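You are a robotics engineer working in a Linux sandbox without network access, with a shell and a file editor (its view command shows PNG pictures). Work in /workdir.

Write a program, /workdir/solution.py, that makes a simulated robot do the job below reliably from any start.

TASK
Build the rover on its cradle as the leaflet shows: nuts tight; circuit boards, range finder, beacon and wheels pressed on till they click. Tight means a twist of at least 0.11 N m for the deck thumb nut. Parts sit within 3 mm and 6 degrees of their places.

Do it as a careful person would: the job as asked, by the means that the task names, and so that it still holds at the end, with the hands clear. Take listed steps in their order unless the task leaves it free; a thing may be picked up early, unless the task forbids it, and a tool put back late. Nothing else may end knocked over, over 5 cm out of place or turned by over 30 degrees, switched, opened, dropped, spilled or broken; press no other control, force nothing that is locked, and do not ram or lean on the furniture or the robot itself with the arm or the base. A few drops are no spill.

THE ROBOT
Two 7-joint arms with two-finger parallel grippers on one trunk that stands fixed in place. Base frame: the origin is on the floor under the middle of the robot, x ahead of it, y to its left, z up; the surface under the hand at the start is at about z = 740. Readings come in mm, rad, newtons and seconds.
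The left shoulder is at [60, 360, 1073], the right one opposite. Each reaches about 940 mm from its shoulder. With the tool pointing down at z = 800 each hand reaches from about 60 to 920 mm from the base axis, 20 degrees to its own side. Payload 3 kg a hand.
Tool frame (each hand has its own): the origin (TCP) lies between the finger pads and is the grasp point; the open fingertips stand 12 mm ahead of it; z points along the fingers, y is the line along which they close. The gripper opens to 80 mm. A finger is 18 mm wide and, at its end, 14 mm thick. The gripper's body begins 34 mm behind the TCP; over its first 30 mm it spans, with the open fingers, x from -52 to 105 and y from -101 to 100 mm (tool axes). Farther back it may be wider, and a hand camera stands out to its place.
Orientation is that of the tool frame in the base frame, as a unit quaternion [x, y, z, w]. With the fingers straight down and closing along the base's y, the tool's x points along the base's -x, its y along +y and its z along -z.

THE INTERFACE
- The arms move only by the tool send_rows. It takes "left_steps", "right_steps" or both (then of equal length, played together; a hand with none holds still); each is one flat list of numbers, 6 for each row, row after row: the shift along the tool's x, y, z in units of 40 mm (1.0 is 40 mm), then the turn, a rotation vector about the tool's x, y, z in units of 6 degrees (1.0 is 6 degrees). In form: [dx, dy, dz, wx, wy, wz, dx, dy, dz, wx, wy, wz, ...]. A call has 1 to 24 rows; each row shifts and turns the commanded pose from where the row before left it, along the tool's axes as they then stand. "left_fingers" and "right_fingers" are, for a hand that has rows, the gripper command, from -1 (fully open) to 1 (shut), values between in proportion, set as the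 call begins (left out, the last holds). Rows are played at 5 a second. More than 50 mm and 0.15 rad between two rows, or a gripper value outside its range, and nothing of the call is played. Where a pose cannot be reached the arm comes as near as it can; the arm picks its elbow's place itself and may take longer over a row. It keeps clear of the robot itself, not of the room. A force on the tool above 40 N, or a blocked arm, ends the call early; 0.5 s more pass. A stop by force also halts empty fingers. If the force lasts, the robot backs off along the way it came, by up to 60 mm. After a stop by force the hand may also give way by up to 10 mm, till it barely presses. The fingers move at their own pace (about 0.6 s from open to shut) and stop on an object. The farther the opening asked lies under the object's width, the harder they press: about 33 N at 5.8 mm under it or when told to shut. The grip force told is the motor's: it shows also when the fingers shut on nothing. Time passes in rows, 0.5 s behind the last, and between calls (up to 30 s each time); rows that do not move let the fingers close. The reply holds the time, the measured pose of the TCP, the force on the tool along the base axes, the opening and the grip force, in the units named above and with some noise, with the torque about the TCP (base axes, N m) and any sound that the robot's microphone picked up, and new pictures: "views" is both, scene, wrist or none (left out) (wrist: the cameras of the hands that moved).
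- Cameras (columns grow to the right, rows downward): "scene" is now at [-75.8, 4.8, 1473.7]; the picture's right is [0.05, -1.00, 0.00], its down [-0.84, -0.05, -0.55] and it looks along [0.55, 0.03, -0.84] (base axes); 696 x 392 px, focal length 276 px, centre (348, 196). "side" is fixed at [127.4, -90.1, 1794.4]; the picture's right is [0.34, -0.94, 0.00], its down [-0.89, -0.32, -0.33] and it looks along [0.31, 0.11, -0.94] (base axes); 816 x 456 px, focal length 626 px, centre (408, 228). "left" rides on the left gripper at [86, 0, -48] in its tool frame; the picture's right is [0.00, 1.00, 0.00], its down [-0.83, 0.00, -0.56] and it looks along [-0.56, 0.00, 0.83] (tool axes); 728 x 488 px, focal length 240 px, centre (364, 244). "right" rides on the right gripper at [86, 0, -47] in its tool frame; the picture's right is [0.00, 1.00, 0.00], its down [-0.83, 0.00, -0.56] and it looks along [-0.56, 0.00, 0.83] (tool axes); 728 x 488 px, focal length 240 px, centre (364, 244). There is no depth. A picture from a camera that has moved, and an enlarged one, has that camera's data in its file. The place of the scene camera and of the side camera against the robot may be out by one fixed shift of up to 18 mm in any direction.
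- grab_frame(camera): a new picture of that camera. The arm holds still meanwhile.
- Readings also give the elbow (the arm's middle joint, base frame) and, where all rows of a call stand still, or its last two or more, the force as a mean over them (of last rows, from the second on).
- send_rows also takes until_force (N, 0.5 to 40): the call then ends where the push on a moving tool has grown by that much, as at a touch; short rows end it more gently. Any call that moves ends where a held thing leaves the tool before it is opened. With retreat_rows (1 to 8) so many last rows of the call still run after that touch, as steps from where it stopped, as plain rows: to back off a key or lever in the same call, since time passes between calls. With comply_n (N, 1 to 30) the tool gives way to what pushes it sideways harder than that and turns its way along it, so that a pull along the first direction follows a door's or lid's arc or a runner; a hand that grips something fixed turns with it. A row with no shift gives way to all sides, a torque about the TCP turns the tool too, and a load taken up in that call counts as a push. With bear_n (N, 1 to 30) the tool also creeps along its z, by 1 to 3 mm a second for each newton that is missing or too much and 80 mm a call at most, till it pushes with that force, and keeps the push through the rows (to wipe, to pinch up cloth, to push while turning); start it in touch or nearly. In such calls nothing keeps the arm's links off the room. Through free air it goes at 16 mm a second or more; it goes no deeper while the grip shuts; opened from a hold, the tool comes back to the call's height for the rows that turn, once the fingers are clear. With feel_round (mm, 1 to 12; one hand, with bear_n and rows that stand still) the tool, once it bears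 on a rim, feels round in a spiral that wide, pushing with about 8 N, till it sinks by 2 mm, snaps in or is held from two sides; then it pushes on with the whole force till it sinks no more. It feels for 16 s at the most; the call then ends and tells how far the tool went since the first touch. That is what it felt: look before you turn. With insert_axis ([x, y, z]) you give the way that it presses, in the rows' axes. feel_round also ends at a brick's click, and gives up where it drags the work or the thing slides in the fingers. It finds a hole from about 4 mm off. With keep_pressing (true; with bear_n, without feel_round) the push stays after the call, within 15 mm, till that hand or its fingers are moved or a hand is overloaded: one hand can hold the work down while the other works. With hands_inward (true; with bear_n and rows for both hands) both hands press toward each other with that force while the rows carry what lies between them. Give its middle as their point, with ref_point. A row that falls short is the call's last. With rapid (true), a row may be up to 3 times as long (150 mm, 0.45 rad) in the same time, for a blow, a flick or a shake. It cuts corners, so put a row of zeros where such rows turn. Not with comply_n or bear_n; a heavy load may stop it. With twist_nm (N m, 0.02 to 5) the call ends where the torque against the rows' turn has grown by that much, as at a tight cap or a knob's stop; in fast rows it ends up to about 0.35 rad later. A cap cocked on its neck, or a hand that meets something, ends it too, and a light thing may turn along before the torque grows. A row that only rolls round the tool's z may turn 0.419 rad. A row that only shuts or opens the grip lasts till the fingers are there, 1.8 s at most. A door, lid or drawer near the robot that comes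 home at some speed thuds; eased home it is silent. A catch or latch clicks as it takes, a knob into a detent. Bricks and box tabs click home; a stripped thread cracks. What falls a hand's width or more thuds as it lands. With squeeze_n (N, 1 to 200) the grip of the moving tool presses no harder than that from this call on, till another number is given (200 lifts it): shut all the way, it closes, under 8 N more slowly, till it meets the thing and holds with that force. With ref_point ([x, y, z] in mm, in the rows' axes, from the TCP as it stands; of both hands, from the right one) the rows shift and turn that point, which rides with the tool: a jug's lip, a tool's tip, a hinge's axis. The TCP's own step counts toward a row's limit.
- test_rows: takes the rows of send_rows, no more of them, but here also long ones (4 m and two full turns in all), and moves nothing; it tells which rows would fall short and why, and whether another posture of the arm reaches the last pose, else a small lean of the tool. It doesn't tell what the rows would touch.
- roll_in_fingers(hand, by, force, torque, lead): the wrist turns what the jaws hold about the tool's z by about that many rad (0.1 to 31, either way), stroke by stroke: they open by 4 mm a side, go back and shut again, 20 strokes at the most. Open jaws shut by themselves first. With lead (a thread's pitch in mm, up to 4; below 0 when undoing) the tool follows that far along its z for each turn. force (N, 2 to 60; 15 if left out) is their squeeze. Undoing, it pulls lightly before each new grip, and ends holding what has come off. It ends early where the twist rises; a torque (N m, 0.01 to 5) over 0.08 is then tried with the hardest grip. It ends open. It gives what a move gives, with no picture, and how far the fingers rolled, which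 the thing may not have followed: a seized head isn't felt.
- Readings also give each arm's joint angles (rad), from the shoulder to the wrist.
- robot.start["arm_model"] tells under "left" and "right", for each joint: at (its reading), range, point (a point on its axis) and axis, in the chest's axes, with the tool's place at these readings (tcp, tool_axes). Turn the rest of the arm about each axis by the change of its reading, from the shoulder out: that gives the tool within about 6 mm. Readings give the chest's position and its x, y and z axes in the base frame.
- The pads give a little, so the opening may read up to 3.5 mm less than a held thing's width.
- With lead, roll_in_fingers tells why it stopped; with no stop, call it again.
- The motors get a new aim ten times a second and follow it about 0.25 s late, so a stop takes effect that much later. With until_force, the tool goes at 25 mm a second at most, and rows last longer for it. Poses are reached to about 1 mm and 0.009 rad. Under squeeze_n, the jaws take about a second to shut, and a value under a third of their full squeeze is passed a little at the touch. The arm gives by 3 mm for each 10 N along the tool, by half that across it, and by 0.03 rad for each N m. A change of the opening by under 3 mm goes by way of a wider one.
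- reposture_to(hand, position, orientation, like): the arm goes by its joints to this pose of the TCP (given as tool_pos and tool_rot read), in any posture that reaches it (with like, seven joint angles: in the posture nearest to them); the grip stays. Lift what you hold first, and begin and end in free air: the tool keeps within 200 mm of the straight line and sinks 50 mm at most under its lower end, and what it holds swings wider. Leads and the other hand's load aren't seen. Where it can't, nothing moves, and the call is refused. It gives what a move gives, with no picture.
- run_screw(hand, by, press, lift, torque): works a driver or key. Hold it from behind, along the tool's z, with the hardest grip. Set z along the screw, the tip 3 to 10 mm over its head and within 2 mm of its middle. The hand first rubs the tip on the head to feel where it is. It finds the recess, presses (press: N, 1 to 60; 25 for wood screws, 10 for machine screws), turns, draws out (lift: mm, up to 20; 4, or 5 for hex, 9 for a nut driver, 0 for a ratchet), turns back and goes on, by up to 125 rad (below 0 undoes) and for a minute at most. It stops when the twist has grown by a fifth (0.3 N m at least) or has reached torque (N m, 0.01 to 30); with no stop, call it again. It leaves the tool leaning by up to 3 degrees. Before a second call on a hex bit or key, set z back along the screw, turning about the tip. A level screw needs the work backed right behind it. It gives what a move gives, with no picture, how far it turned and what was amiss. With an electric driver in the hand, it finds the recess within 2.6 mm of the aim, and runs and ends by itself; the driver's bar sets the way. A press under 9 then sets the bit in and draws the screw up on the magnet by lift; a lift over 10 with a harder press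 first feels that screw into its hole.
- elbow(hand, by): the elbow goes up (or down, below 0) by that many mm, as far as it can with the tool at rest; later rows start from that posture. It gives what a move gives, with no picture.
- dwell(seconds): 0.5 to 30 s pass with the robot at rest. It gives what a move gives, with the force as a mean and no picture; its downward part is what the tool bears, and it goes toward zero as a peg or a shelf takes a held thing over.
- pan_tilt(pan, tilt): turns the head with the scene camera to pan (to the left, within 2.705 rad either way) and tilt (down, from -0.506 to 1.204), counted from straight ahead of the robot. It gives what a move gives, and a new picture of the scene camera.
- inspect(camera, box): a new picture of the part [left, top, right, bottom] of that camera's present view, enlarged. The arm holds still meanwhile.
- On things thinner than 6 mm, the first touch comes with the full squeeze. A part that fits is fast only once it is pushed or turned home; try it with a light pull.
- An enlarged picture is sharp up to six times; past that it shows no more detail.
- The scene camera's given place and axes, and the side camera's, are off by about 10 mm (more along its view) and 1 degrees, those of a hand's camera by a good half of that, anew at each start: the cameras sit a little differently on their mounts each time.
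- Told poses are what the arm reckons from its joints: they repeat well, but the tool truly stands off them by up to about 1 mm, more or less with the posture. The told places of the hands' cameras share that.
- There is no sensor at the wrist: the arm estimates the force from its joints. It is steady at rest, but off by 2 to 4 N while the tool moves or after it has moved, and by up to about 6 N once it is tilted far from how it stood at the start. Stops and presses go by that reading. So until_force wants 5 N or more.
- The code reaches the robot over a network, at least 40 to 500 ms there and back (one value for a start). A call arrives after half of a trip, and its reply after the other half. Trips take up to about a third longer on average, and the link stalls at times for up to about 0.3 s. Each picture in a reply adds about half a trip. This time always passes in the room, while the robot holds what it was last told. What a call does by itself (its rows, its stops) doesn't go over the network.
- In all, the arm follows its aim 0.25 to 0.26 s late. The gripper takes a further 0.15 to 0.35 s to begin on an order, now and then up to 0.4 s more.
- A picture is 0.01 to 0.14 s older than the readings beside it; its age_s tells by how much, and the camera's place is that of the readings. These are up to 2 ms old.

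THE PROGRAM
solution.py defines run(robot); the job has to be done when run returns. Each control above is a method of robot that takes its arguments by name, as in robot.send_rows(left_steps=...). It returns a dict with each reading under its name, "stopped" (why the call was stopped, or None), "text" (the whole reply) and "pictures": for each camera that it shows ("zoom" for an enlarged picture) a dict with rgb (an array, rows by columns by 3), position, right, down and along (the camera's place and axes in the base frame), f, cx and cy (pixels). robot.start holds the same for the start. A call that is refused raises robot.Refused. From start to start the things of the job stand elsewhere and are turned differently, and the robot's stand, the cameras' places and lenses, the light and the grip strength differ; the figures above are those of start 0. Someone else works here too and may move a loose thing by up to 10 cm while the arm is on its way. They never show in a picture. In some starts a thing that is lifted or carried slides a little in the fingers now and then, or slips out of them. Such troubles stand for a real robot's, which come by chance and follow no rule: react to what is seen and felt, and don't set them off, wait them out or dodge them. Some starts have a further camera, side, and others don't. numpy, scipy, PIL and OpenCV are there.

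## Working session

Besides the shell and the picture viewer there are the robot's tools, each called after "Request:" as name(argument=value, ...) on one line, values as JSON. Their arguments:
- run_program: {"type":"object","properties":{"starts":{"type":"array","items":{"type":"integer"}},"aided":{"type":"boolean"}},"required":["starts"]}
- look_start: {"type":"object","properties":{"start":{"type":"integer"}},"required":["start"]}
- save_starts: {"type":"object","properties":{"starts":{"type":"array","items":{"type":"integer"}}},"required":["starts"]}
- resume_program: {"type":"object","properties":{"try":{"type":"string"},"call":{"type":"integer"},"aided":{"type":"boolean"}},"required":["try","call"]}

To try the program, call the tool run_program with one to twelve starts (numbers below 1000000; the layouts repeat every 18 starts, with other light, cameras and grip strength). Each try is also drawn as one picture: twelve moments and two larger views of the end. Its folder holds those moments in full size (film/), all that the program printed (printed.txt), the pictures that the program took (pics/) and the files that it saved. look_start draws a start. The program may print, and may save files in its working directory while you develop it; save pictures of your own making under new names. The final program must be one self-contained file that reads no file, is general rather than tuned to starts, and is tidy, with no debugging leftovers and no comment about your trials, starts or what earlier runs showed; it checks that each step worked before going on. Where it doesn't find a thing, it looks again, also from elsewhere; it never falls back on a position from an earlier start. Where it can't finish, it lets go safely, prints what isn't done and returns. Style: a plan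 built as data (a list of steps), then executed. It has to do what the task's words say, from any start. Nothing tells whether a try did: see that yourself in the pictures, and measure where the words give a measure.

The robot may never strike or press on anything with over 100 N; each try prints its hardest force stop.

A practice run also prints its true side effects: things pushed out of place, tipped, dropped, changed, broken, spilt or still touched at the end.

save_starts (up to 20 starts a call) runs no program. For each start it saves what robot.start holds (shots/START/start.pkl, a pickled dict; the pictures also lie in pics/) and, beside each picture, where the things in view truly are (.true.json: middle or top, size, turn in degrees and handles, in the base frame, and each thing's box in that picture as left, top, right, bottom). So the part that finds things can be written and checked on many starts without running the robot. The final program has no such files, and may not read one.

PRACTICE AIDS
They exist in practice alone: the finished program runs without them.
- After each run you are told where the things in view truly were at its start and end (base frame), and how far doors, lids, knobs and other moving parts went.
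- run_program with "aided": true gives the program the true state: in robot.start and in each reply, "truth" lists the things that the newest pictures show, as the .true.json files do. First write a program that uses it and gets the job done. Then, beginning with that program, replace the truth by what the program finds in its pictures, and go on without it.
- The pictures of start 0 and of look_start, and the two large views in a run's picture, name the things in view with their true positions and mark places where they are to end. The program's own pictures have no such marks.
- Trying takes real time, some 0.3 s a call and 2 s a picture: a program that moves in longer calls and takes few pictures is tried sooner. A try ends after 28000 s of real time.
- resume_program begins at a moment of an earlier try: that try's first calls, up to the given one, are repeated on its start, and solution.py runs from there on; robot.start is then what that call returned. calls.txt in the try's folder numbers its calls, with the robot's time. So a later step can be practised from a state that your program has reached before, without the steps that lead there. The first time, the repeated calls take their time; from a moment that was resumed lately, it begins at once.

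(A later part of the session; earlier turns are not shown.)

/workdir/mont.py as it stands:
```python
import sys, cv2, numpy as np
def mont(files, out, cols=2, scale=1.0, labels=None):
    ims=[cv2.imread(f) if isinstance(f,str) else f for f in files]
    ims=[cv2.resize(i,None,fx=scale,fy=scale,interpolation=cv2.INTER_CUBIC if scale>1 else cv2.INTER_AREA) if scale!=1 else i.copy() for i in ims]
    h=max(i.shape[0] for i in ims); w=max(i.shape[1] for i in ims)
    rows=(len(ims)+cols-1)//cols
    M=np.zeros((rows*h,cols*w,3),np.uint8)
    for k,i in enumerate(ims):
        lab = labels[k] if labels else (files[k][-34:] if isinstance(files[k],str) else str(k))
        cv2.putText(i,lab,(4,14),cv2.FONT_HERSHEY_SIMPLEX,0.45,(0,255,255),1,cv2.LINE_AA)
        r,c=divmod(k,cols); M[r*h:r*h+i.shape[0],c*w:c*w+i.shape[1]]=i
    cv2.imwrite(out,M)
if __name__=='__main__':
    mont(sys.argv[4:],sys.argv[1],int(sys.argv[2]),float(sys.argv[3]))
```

View /workdir/v/a.png

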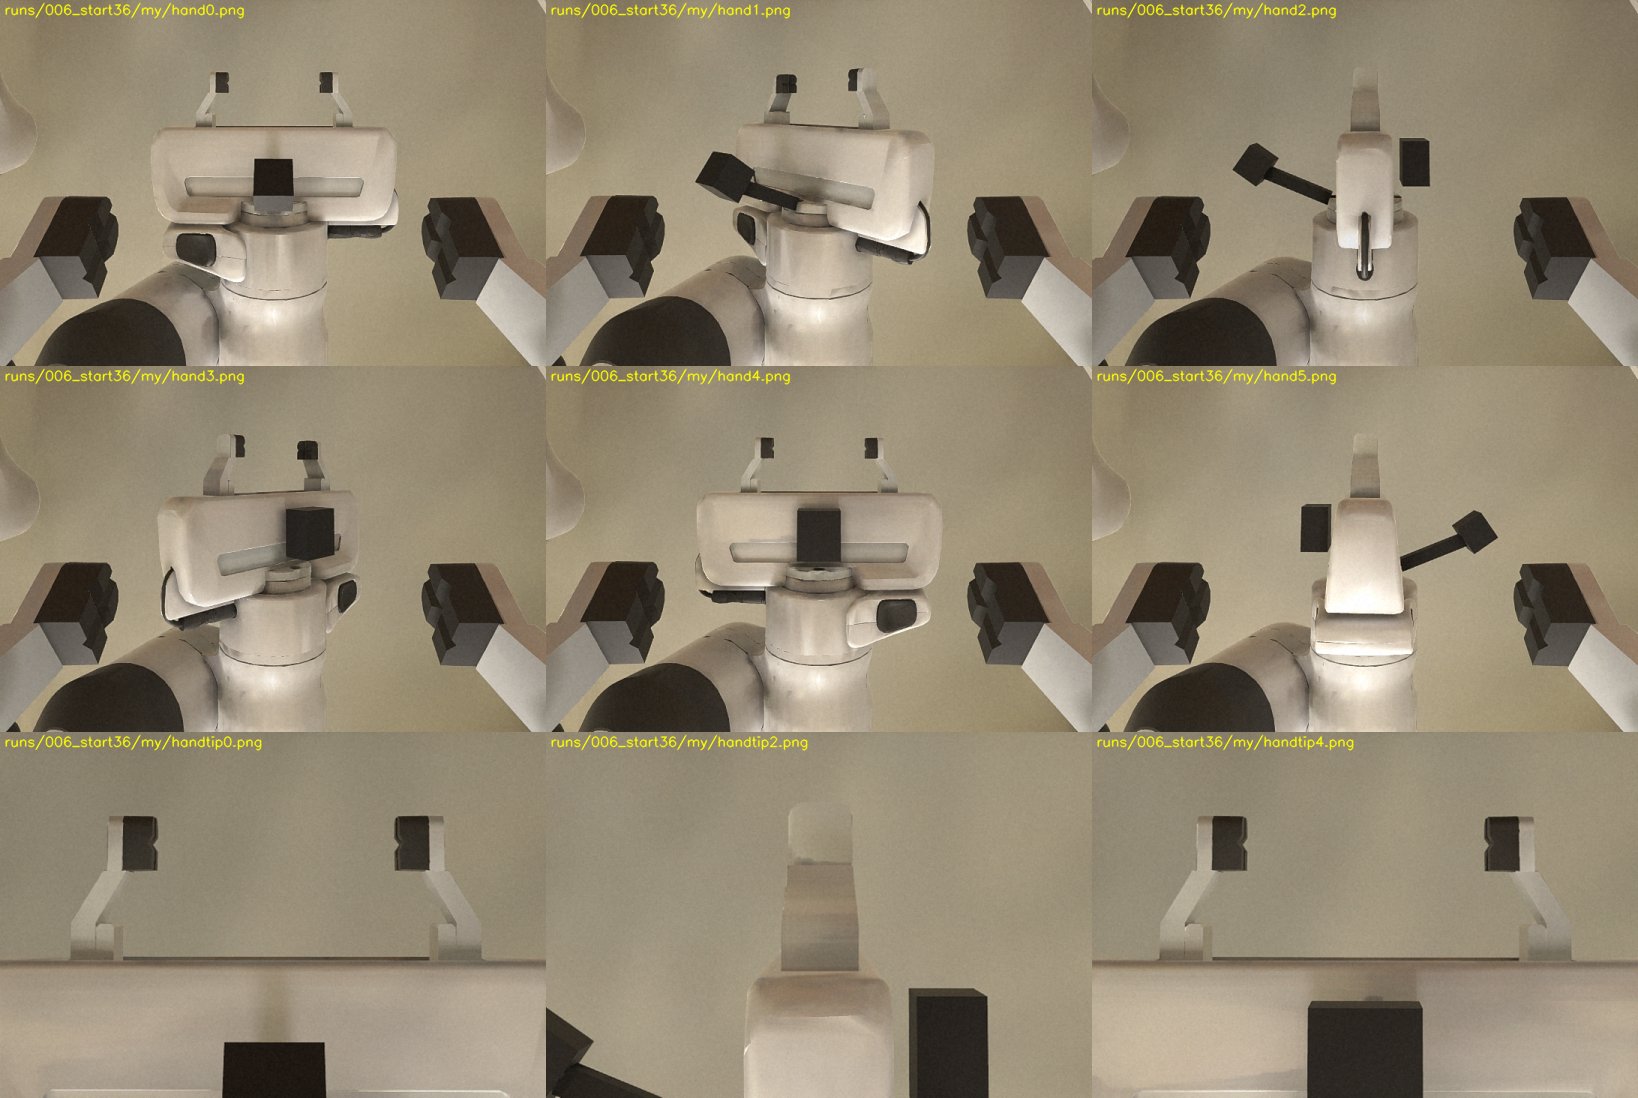

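View /workdir/v/b.png

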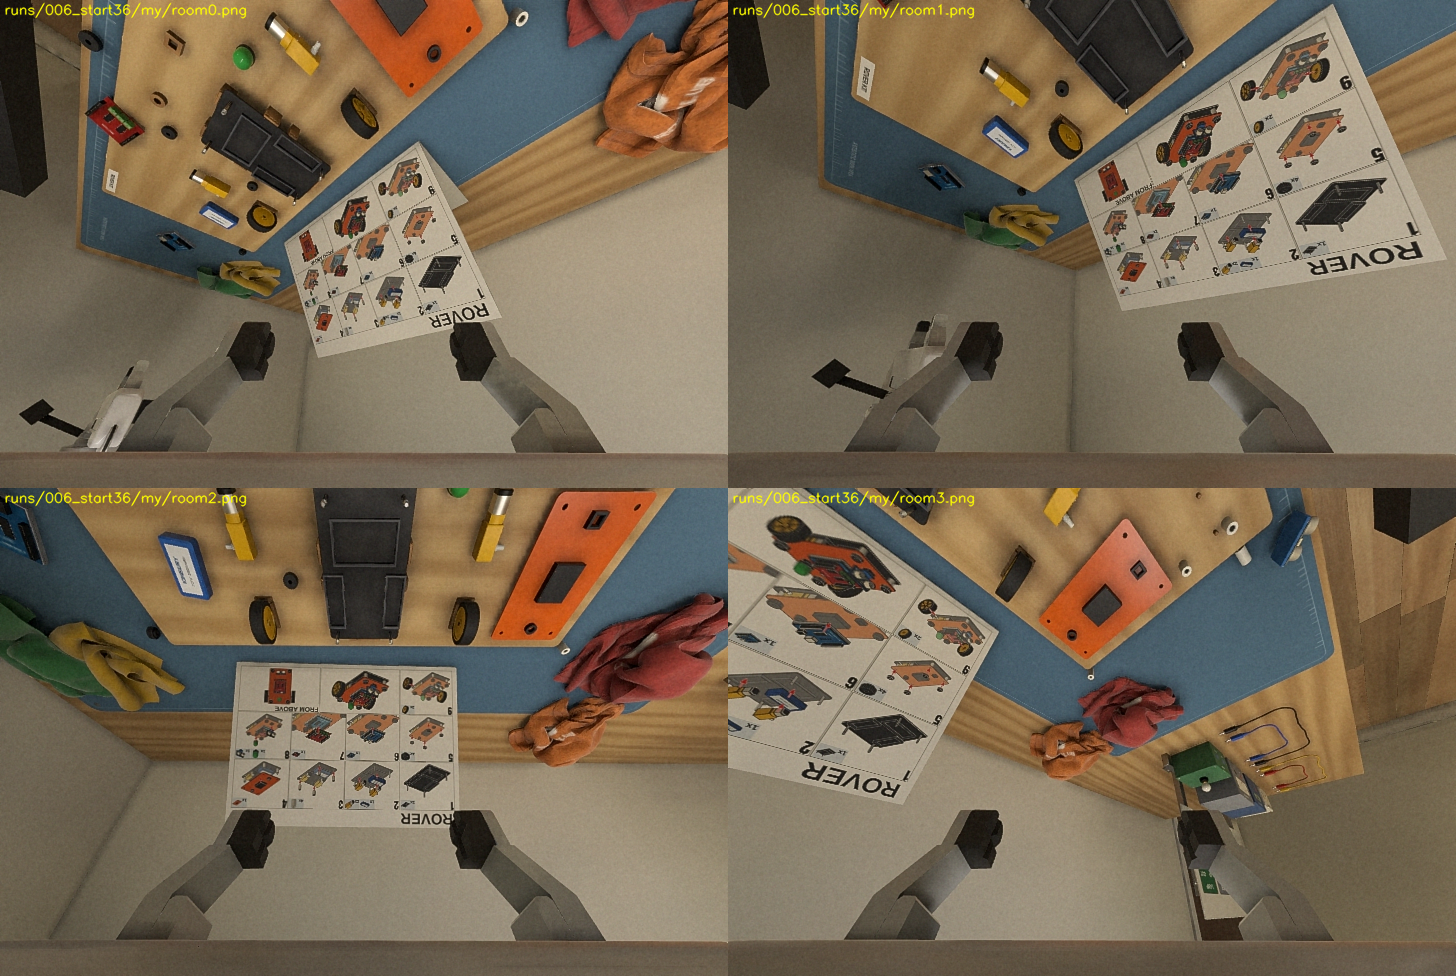

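```bash
cd /workdir; ls runs/006_start*/my | grep png | tr '\n' ' '; python3 mont.py v/a.png 2 1 runs/006_start0/my/post_left{0,1,3}.png runs/006_start0/my/motor_left{3,5,0}.png;  python3 mont.py v/b.png 2 1 runs/006_start0/my/beacon_left{1,2}.png runs/006_start0/my/wheel_left{1,2,3,5}.png
```

```text
beacon_left0.png beacon_left1.png beacon_left2.png beacon_left3.png chassis_left0.png chassis_left1.png chassis_left2.png chassis_left3.png chassis_left4.png chassis_left5.png fing_left-1.png fing_left0.6.png fing_left0.png fing_left1.png motor_left0.png motor_left1.png motor_left2.png motor_left3.png motor_left4.png motor_left5.png motor_left6.png post_left0.png post_left1.png post_left2.png post_left3.png wheel_left1.png wheel_left2.png wheel_left3.png wheel_left4.png wheel_left5.png chassis_right0.png chassis_right1.png chassis_right2.png chassis_right3.png chassis_right4.png chassis_right5.png fing_right-1.png fing_right0.6.png fing_right0.png fing_right1.png nut_right0.png nut_right1.png nut_right2.png nutedge_right0.png nutedge_right1.png nutedge_right2.png shield_right0.png shield_right3.png shield_right6.png chassis_left0.png chassis_left1.png chassis_left2.png chassis_left3.png chassis_left4.png chassis_left5.png hand0.png hand1.png hand2.png hand3.png hand4.png hand5.png handtip0.png handtip1.png handtip2.png handtip3.png handtip4.png handtip5.png room0.png room1.png room2.png room3.png chassis_left0.png chassis_left1.png chassis_left2.png chassis_left3.png chassis_left4.png chassis_left5.png deck_left0.png deck_left1.png deck_left2.png deck_left3.png deck_left4.png deck_left5.png finder_left1.png finder_left4.png fing_left-1.png fing_left0.6.png fing_left0.png fing_left1.png spacer_left2.png battery_right0.png battery_right1.png battery_right2.png battery_right3.png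 battery_right4.png battery_right5.png battery_right6.png chassis_right0.png chassis_right1.png chassis_right2.png chassis_right3.png chassis_right4.png chassis_right5.png controller_right0.png controller_right1.png controller_right2.png controller_right3.png controller_right4.png controller_right5.png controller_right6.png fing_right-1.png fing_right0.6.png fing_right0.png fing_right1.png 
```

View /workdir/v/a.png

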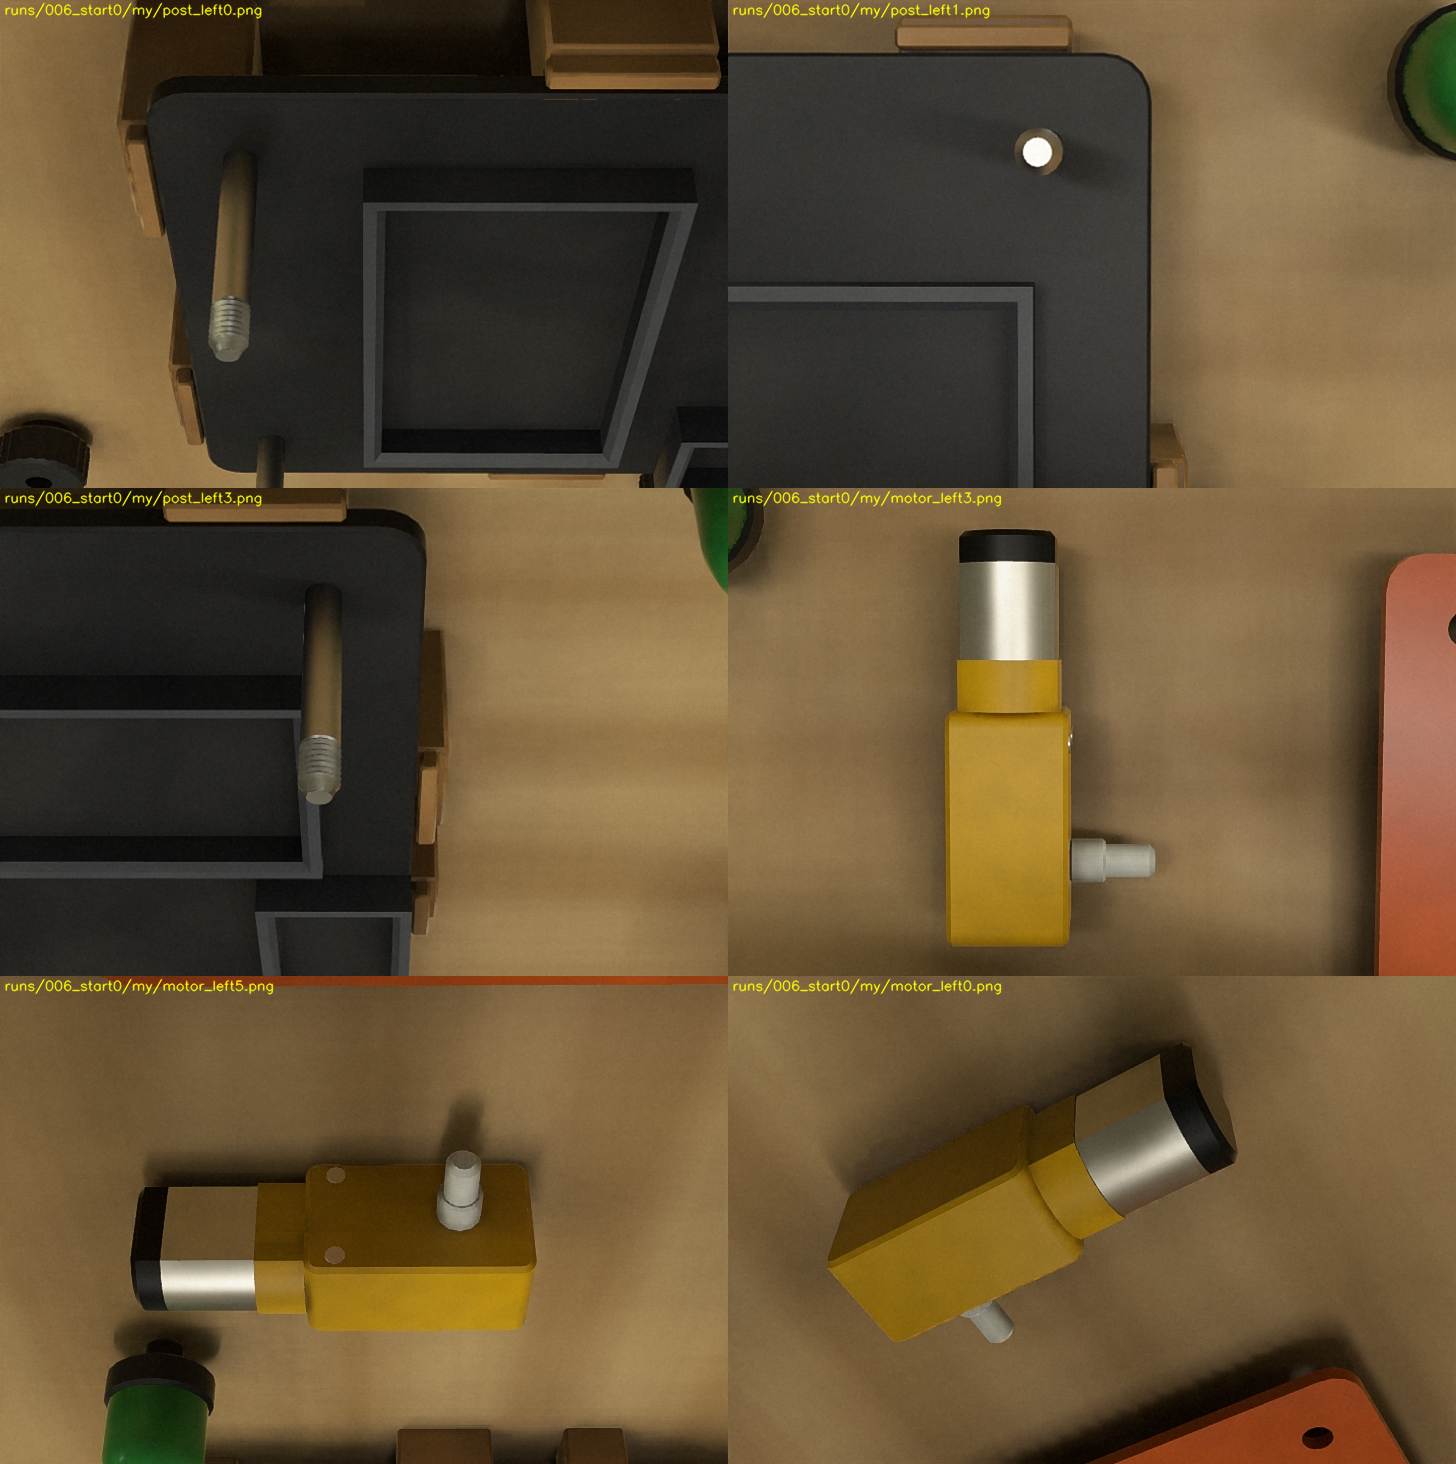

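View /workdir/v/b.png

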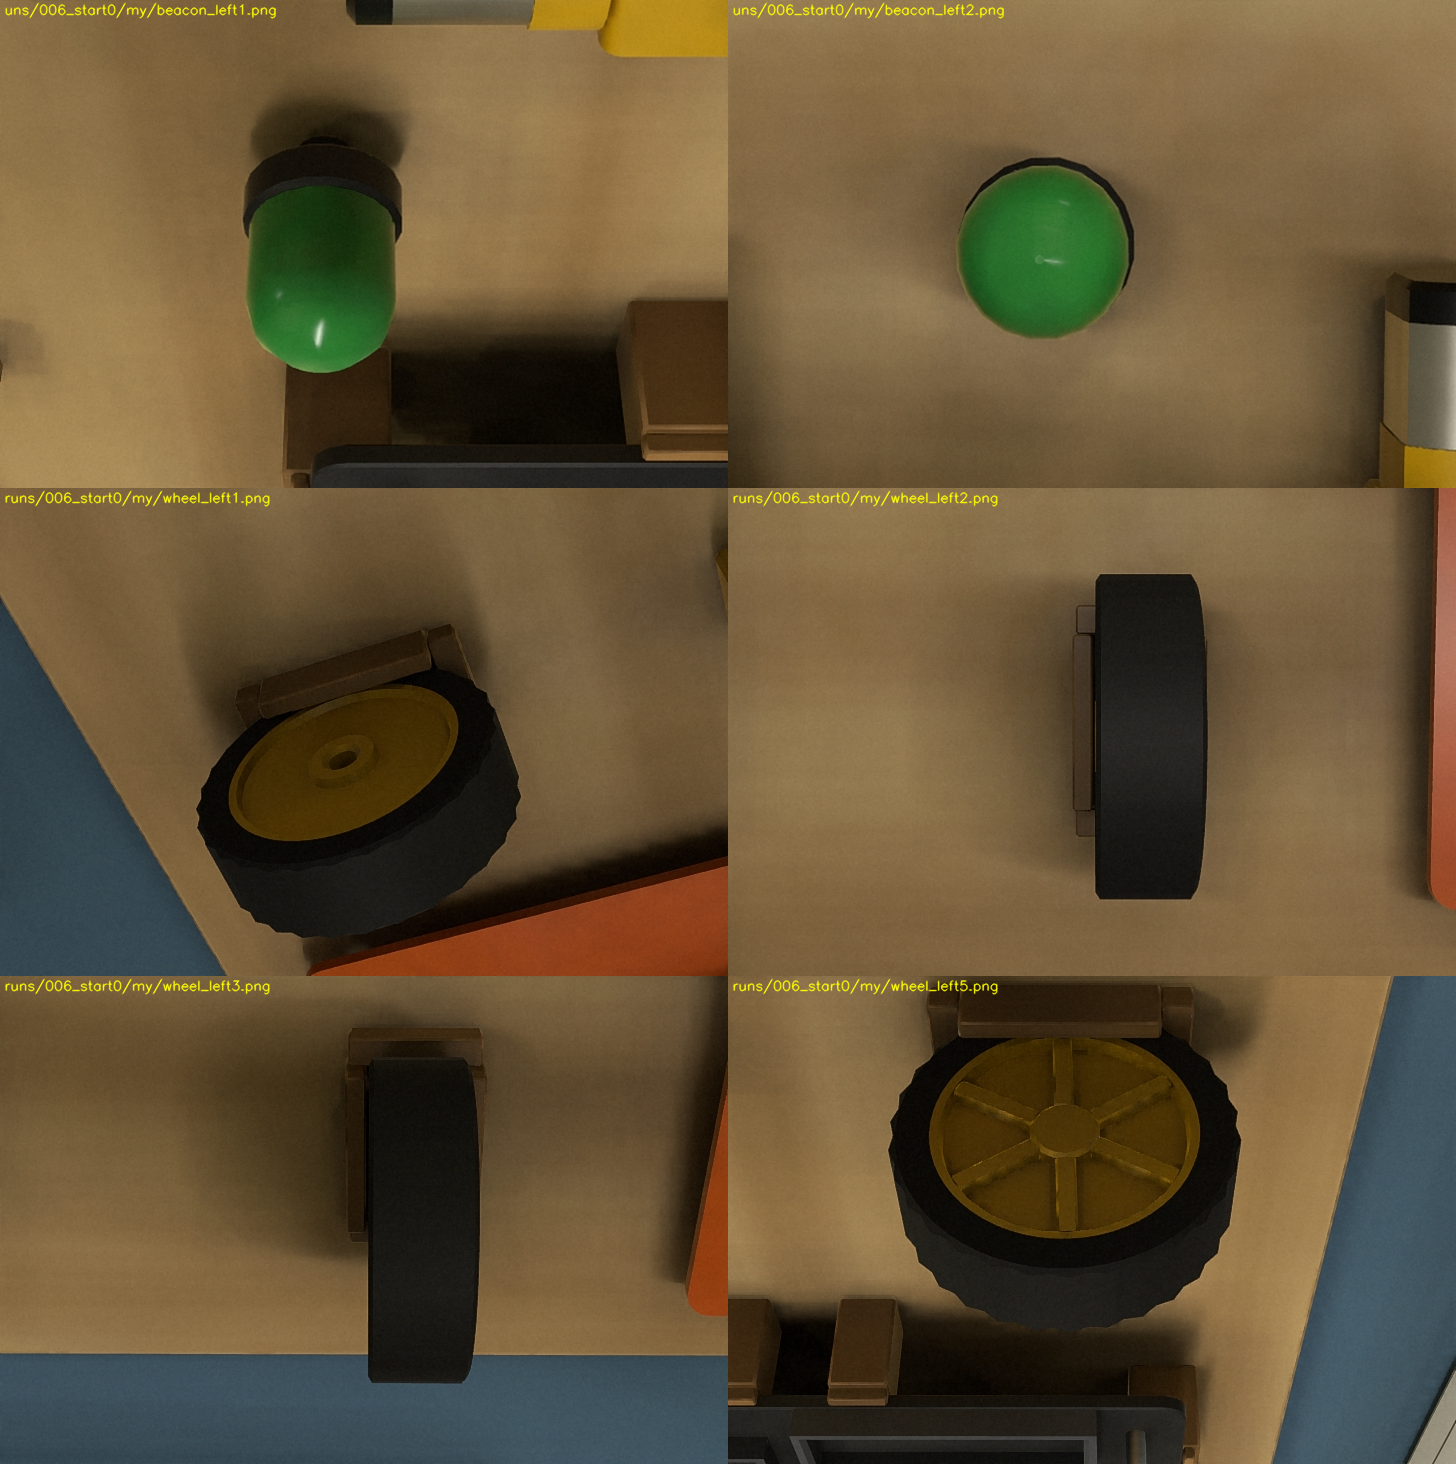

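```bash
cd /workdir; python3 mont.py v/a.png 2 1 runs/006_start72/my/controller_right{3,5,1,6}.png runs/006_start18/my/shield_right{3,0}.png;  python3 mont.py v/b.png 2 1 runs/006_start54/my/finder_left{1,4}.png runs/006_start54/my/deck_left2.png runs/006_start54/my/spacer_left2.png  runs/006_start18/my/nut_right0.png runs/006_start72/my/battery_right2.png
```

```text
(no output)
```

View /workdir/v/a.png

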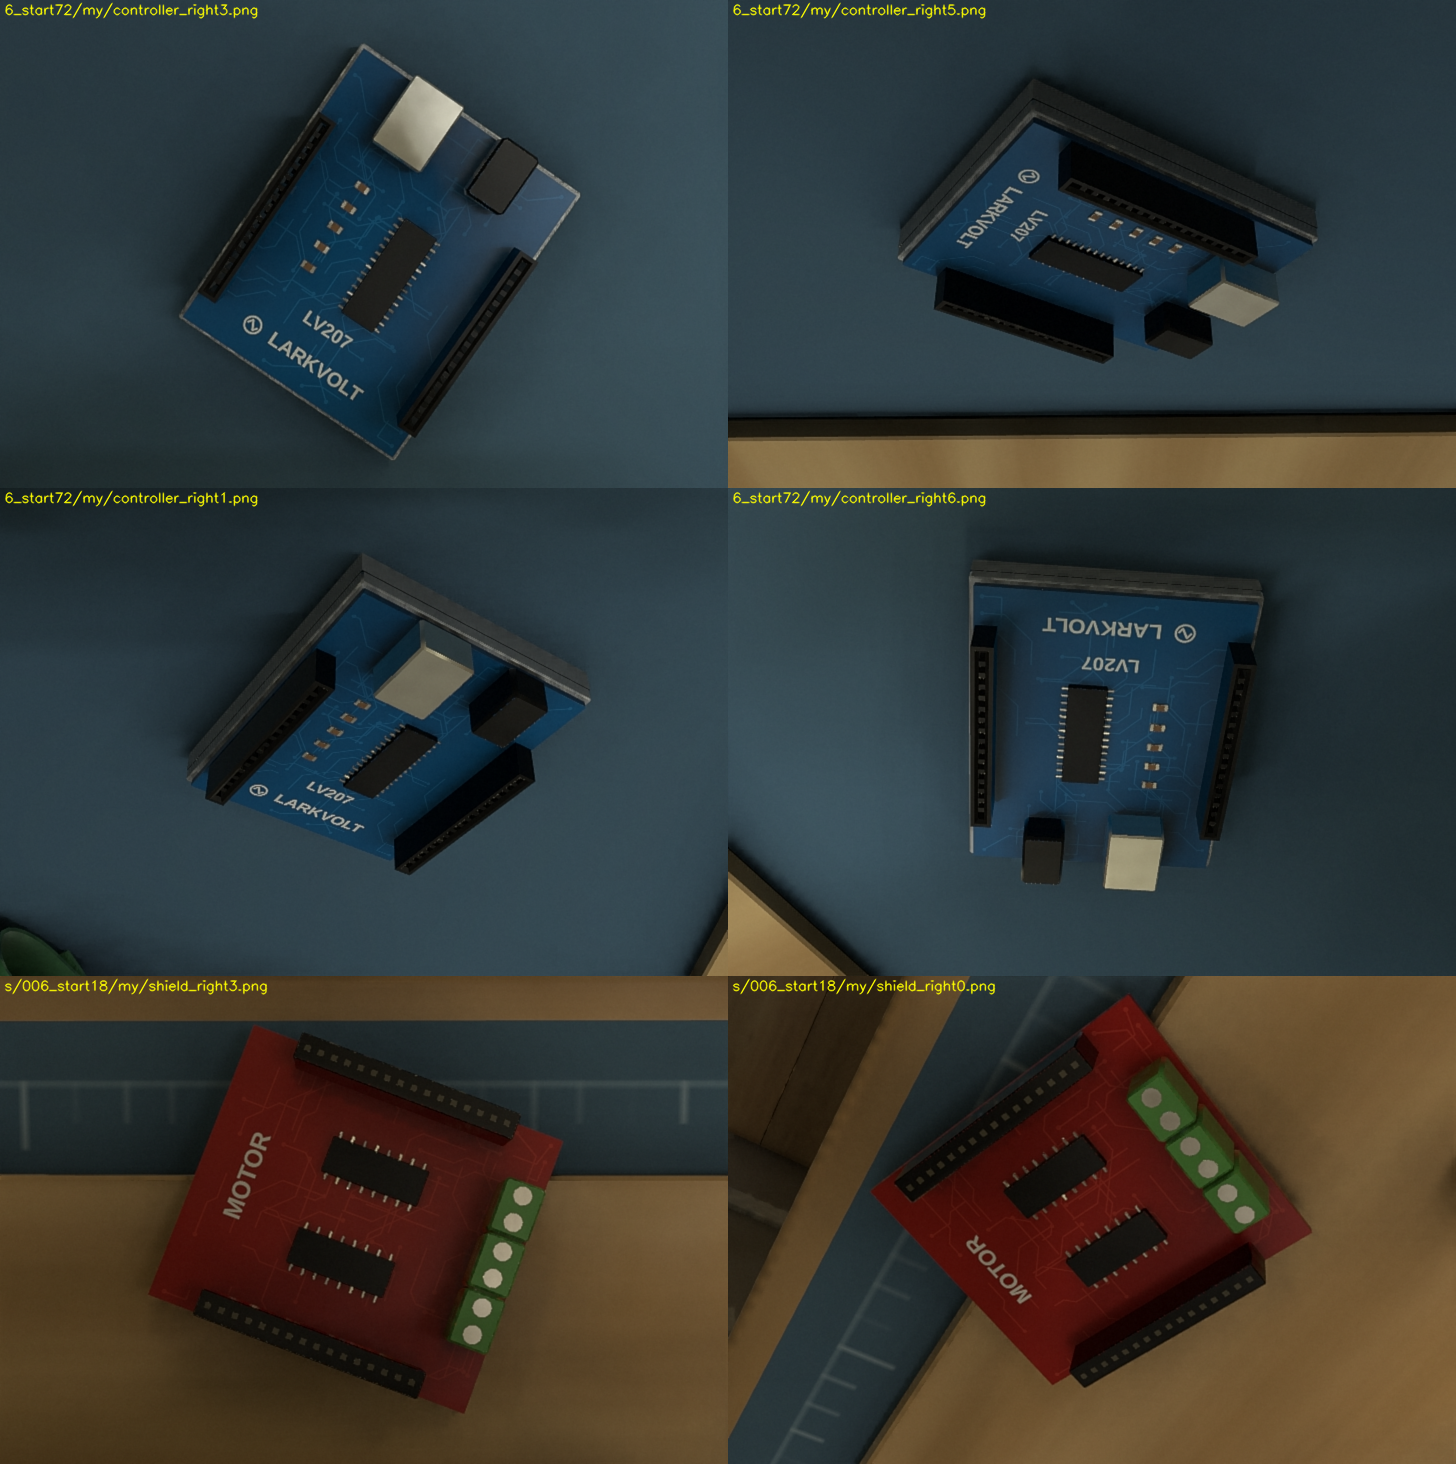

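View /workdir/v/b.png

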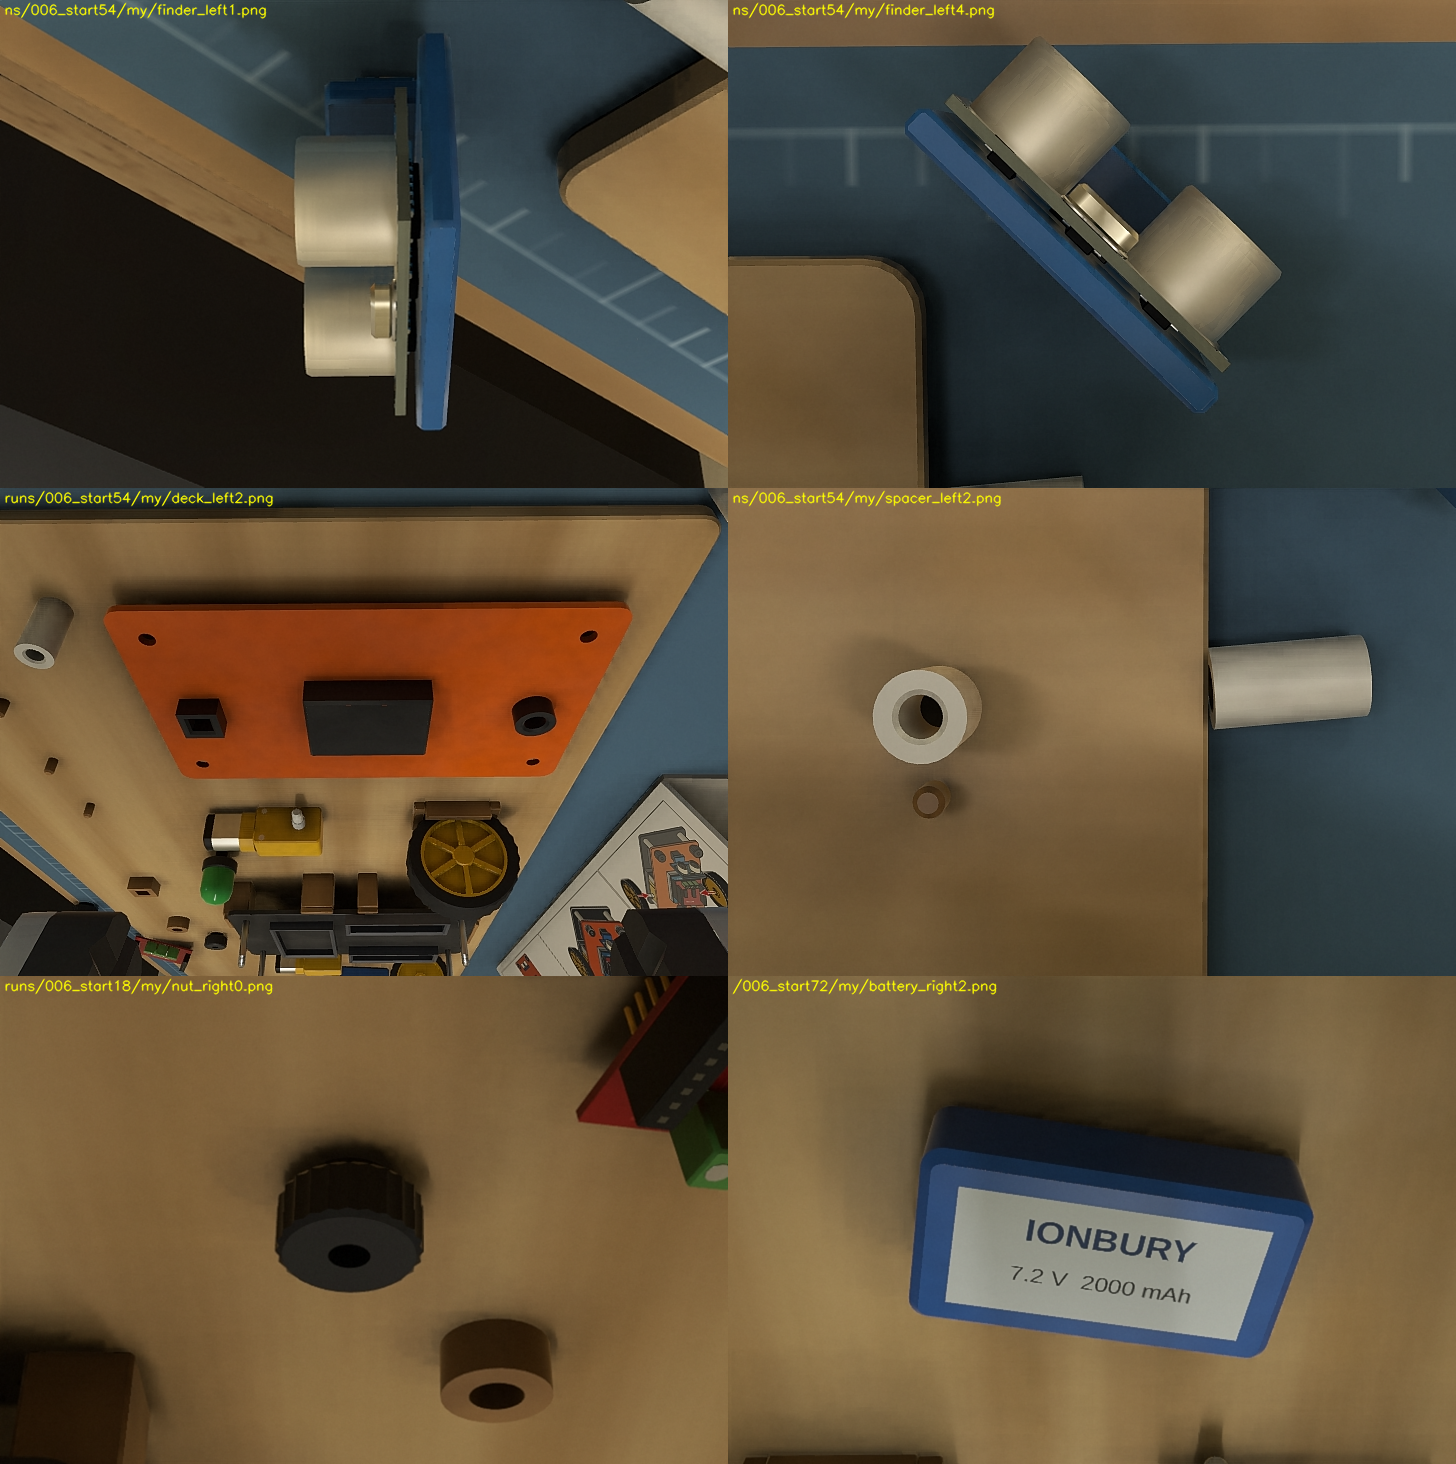

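```bash
cd /workdir; python3 - <<'EOF'
import pickle,glob,numpy as np
from scipy.spatial.transform import Rotation as Rot
np.set_printoptions(precision=2,suppress=True)
for run in ('0','18','36','72'):
    A=[]
    for f in sorted(glob.glob(f'runs/006_start{run}/my/*.pkl')):
        d=pickle.load(open(f,'rb')); h=d['cam']; R=Rot.from_quat(d['st'][h+'_tool_rot']).as_matrix(); p=np.array(d['st'][h+'_tool_pos'])
        Rc=np.array([d['right'],d['down'],d['along']]).T
        A.append(np.r_[R.T@(d['position']-p),np.degrees(Rot.from_matrix(R.T@Rc).as_euler('xyz'))])
    A=np.array(A); print(run,A.mean(0),A.std(0))
for s in range(18):
    st=pickle.load(open(f'shots/{s}/start.pkl','rb'))
    o=[]
    for h in ('left','right'):
        d=st['pictures'][h]; R=Rot.from_quat(st[h+'_tool_rot']).as_matrix(); p=np.array(st[h+'_tool_pos'])
        Rc=np.array([d['right'],d['down'],d['along']]).T
        o.append(f"{R.T@(d['position']-p)} {np.degrees(Rot.from_matrix(R.T@Rc).as_euler('xyz'))} f{d['f']} {p}")
    print(s,*o,st['pictures']['scene']['f'],list(st['pictures'])[3:],st['head pan, tilt'])
EOF
```

```text
0 [ 85.24   0.12 -47.63 -34.19  -0.01  89.93] [0.53 0.7  0.24 0.04 0.09 0.08]
18 [ 85.66   0.11 -46.69 -34.23   0.07  89.99] [0.32 0.21 0.28 0.11 0.06 0.07]
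36 [ 85.48   0.74 -47.4  -34.26  -0.05  90.05] [0.42 0.6  0.29 0.06 0.05 0.06]
72 [ 85.87   0.01 -46.69 -34.22   0.02  90.03] [0.3  0.4  0.15 0.08 0.07 0.1 ]
0 [ 84.8   -0.13 -47.7 ] [-34.17   0.01  89.95] f240.5 [ 491.1  228.1 1099.3] [ 86.2    0.27 -46.5 ] [-34.21   0.02  89.98] f240.5 [ 588.1 -296.5 1055. ] 275.9 ['side'] [0.054, 0.991]
1 [ 85.    1.2 -47.7] [-34.24   0.06  89.93] f240.5 [ 488.8  164.  1041.9] [ 85.89  -0.47 -46.33] [-34.3    0.03  89.93] f240.5 [ 457.9 -324.7 1110.4] 316.8 ['side'] [-0.054, 0.824]
2 [ 86.5    1.07 -47.7 ] [-34.16   0.03  90.16] f240.5 [ 529.6   26.2 1054.6] [ 85.8   -0.23 -46.5 ] [-34.17   0.    90.19] f240.5 [ 459.9 -440.4 1046.9] 251.0 ['side'] [-0.225, 0.853]
3 [ 86.5   -1.   -47.63] [-34.37   0.02  90.07] f240.5 [ 486.5  232.5 1046.1] [ 85.3   0.2 -46.3] [-34.29   0.    89.99] f240.5 [ 542.5 -292.  1101.5] 245.8 ['side'] [-0.082, 0.829]
4 [ 84.9    0.47 -47.4 ] [-34.22   0.05  90.08] f240.5 [ 564.9   28.7 1112.8] [ 86.1   -0.13 -46.8 ] [-34.2    0.03  90.05] f240.5 [ 441.3 -394.5 1049.8] 268.6 ['side'] [-0.169, 0.922]
5 [ 84.2    1.17 -46.6 ] [-34.18  -0.01  89.99] f240.5 [ 577.9   93.7 1110.1] [ 85.8  -0.2 -46.6] [-34.15   0.02  89.92] f240.5 [ 462.5 -429.7 1110.8] 279.0 ['side'] [-0.312, 0.904]
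6 [ 85.8  -0.9 -47.6] [-34.14  -0.01  89.95] f240.5 [ 651.3  203.1 1046.8] [ 85.6   0.2 -46.9] [-34.11   0.02  89.95] f240.5 [ 555.2 -281.6 1086.1] 252.0 ['side'] [-0.194, 0.922]
7 [ 85.31   0.25 -47.57] [-34.23   0.01  90.02] f240.5 [ 469.1  226.8 1048.1] [ 85.7  -0.3 -46.8] [-34.21  -0.    90.02] f240.5 [ 593.  -260.5 1106.9] 321.2 ['side'] [-0.073, 0.843]
8 [ 86.7    0.2  -47.67] [-34.19   0.01  89.98] f240.5 [ 541.7  136.7 1079.5] [ 85.7  -0.1 -46.6] [-34.24  -0.04  89.96] f240.5 [ 524.4 -224.6 1101.8] 251.8 ['side'] [-0.084, 0.887]
9 [ 86.4   -0.53 -47.7 ] [-34.19   0.01  90.1 ] f240.5 [ 612.3  173.5 1053.7] [ 85.7   0.4 -46.8] [-34.18   0.03  90.04] f240.5 [ 451.5 -300.6 1084.5] 291.4 ['side'] [-0.084, 0.88]
10 [ 86.1  -0.6 -47.6] [-34.24   0.08  89.94] f240.5 [ 580.9  229.  1010.3] [ 85.5    0.27 -46.6 ] [-34.29   0.04  90.01] f240.5 [ 576.7 -238.3 1070.7] 286.2 ['side'] [0.044, 0.871]
11 [ 84.8    0.07 -47.6 ] [-34.22  -0.07  89.99] f240.5 [ 553.4  290.  1064.3] [ 85.8  -0.3 -46.4] [-34.25  -0.07  89.89] f240.5 [ 505.2 -168.5 1010. ] 273.9 ['side'] [-0.143, 0.965]
12 [ 84.7   0.4 -47.4] [-34.08  -0.2   89.94] f240.5 [ 555.6  313.3 1063.2] [ 86.7  -0.4 -46. ] [-34.13  -0.18  89.97] f240.5 [ 593.  -180.6 1028.1] 310.4 ['side'] [-0.162, 0.942]
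13 [ 86.79   0.2  -47.33] [-34.21   0.08  89.99] f240.5 [ 554.2  334.4 1022.3] [ 86.7  -0.2 -46.3] [-34.18   0.05  89.98] f240.5 [ 512.5 -131.6 1074.7] 237.2 ['side'] [-0.183, 0.93]
14 [ 85.7   -0.53 -47.6 ] [-34.25  -0.03  90.01] f240.5 [ 519.3  121.9 1048.1] [ 85.9    0.27 -47.1 ] [-34.25  -0.04  89.97] f240.5 [ 452.7 -327.  1057. ] 249.2 ['side'] [-0.272, 0.82]
15 [ 86.3   1.2 -47.8] [-34.17  -0.01  89.98] f240.5 [ 594.9  244.7 1103.7] [ 85.5   -0.33 -46.5 ] [-34.19  -0.02  90.08] f240.5 [ 569.3 -153.2 1064.1] 235.2 ['side'] [-0.166, 0.942]
16 [ 85.2   -0.83 -47.7 ] [-34.2   -0.03  90.05] f240.5 [ 625.8  254.3 1047.3] [ 85.7   0.4 -46.7] [-34.23  -0.03  89.97] f240.5 [ 509.2 -296.9 1035.7] 239.8 ['side'] [-0.066, 0.908]
17 [ 85.6   -0.77 -47.7 ] [-34.2    0.03  90.03] f240.5 [ 482.9   51.8 1037.9] [ 85.91   0.3  -46.87] [-34.19  -0.02  90.08] f240.5 [ 508.2 -352.3 1016.2] 311.8 ['side'] [-0.3, 0.901]
```

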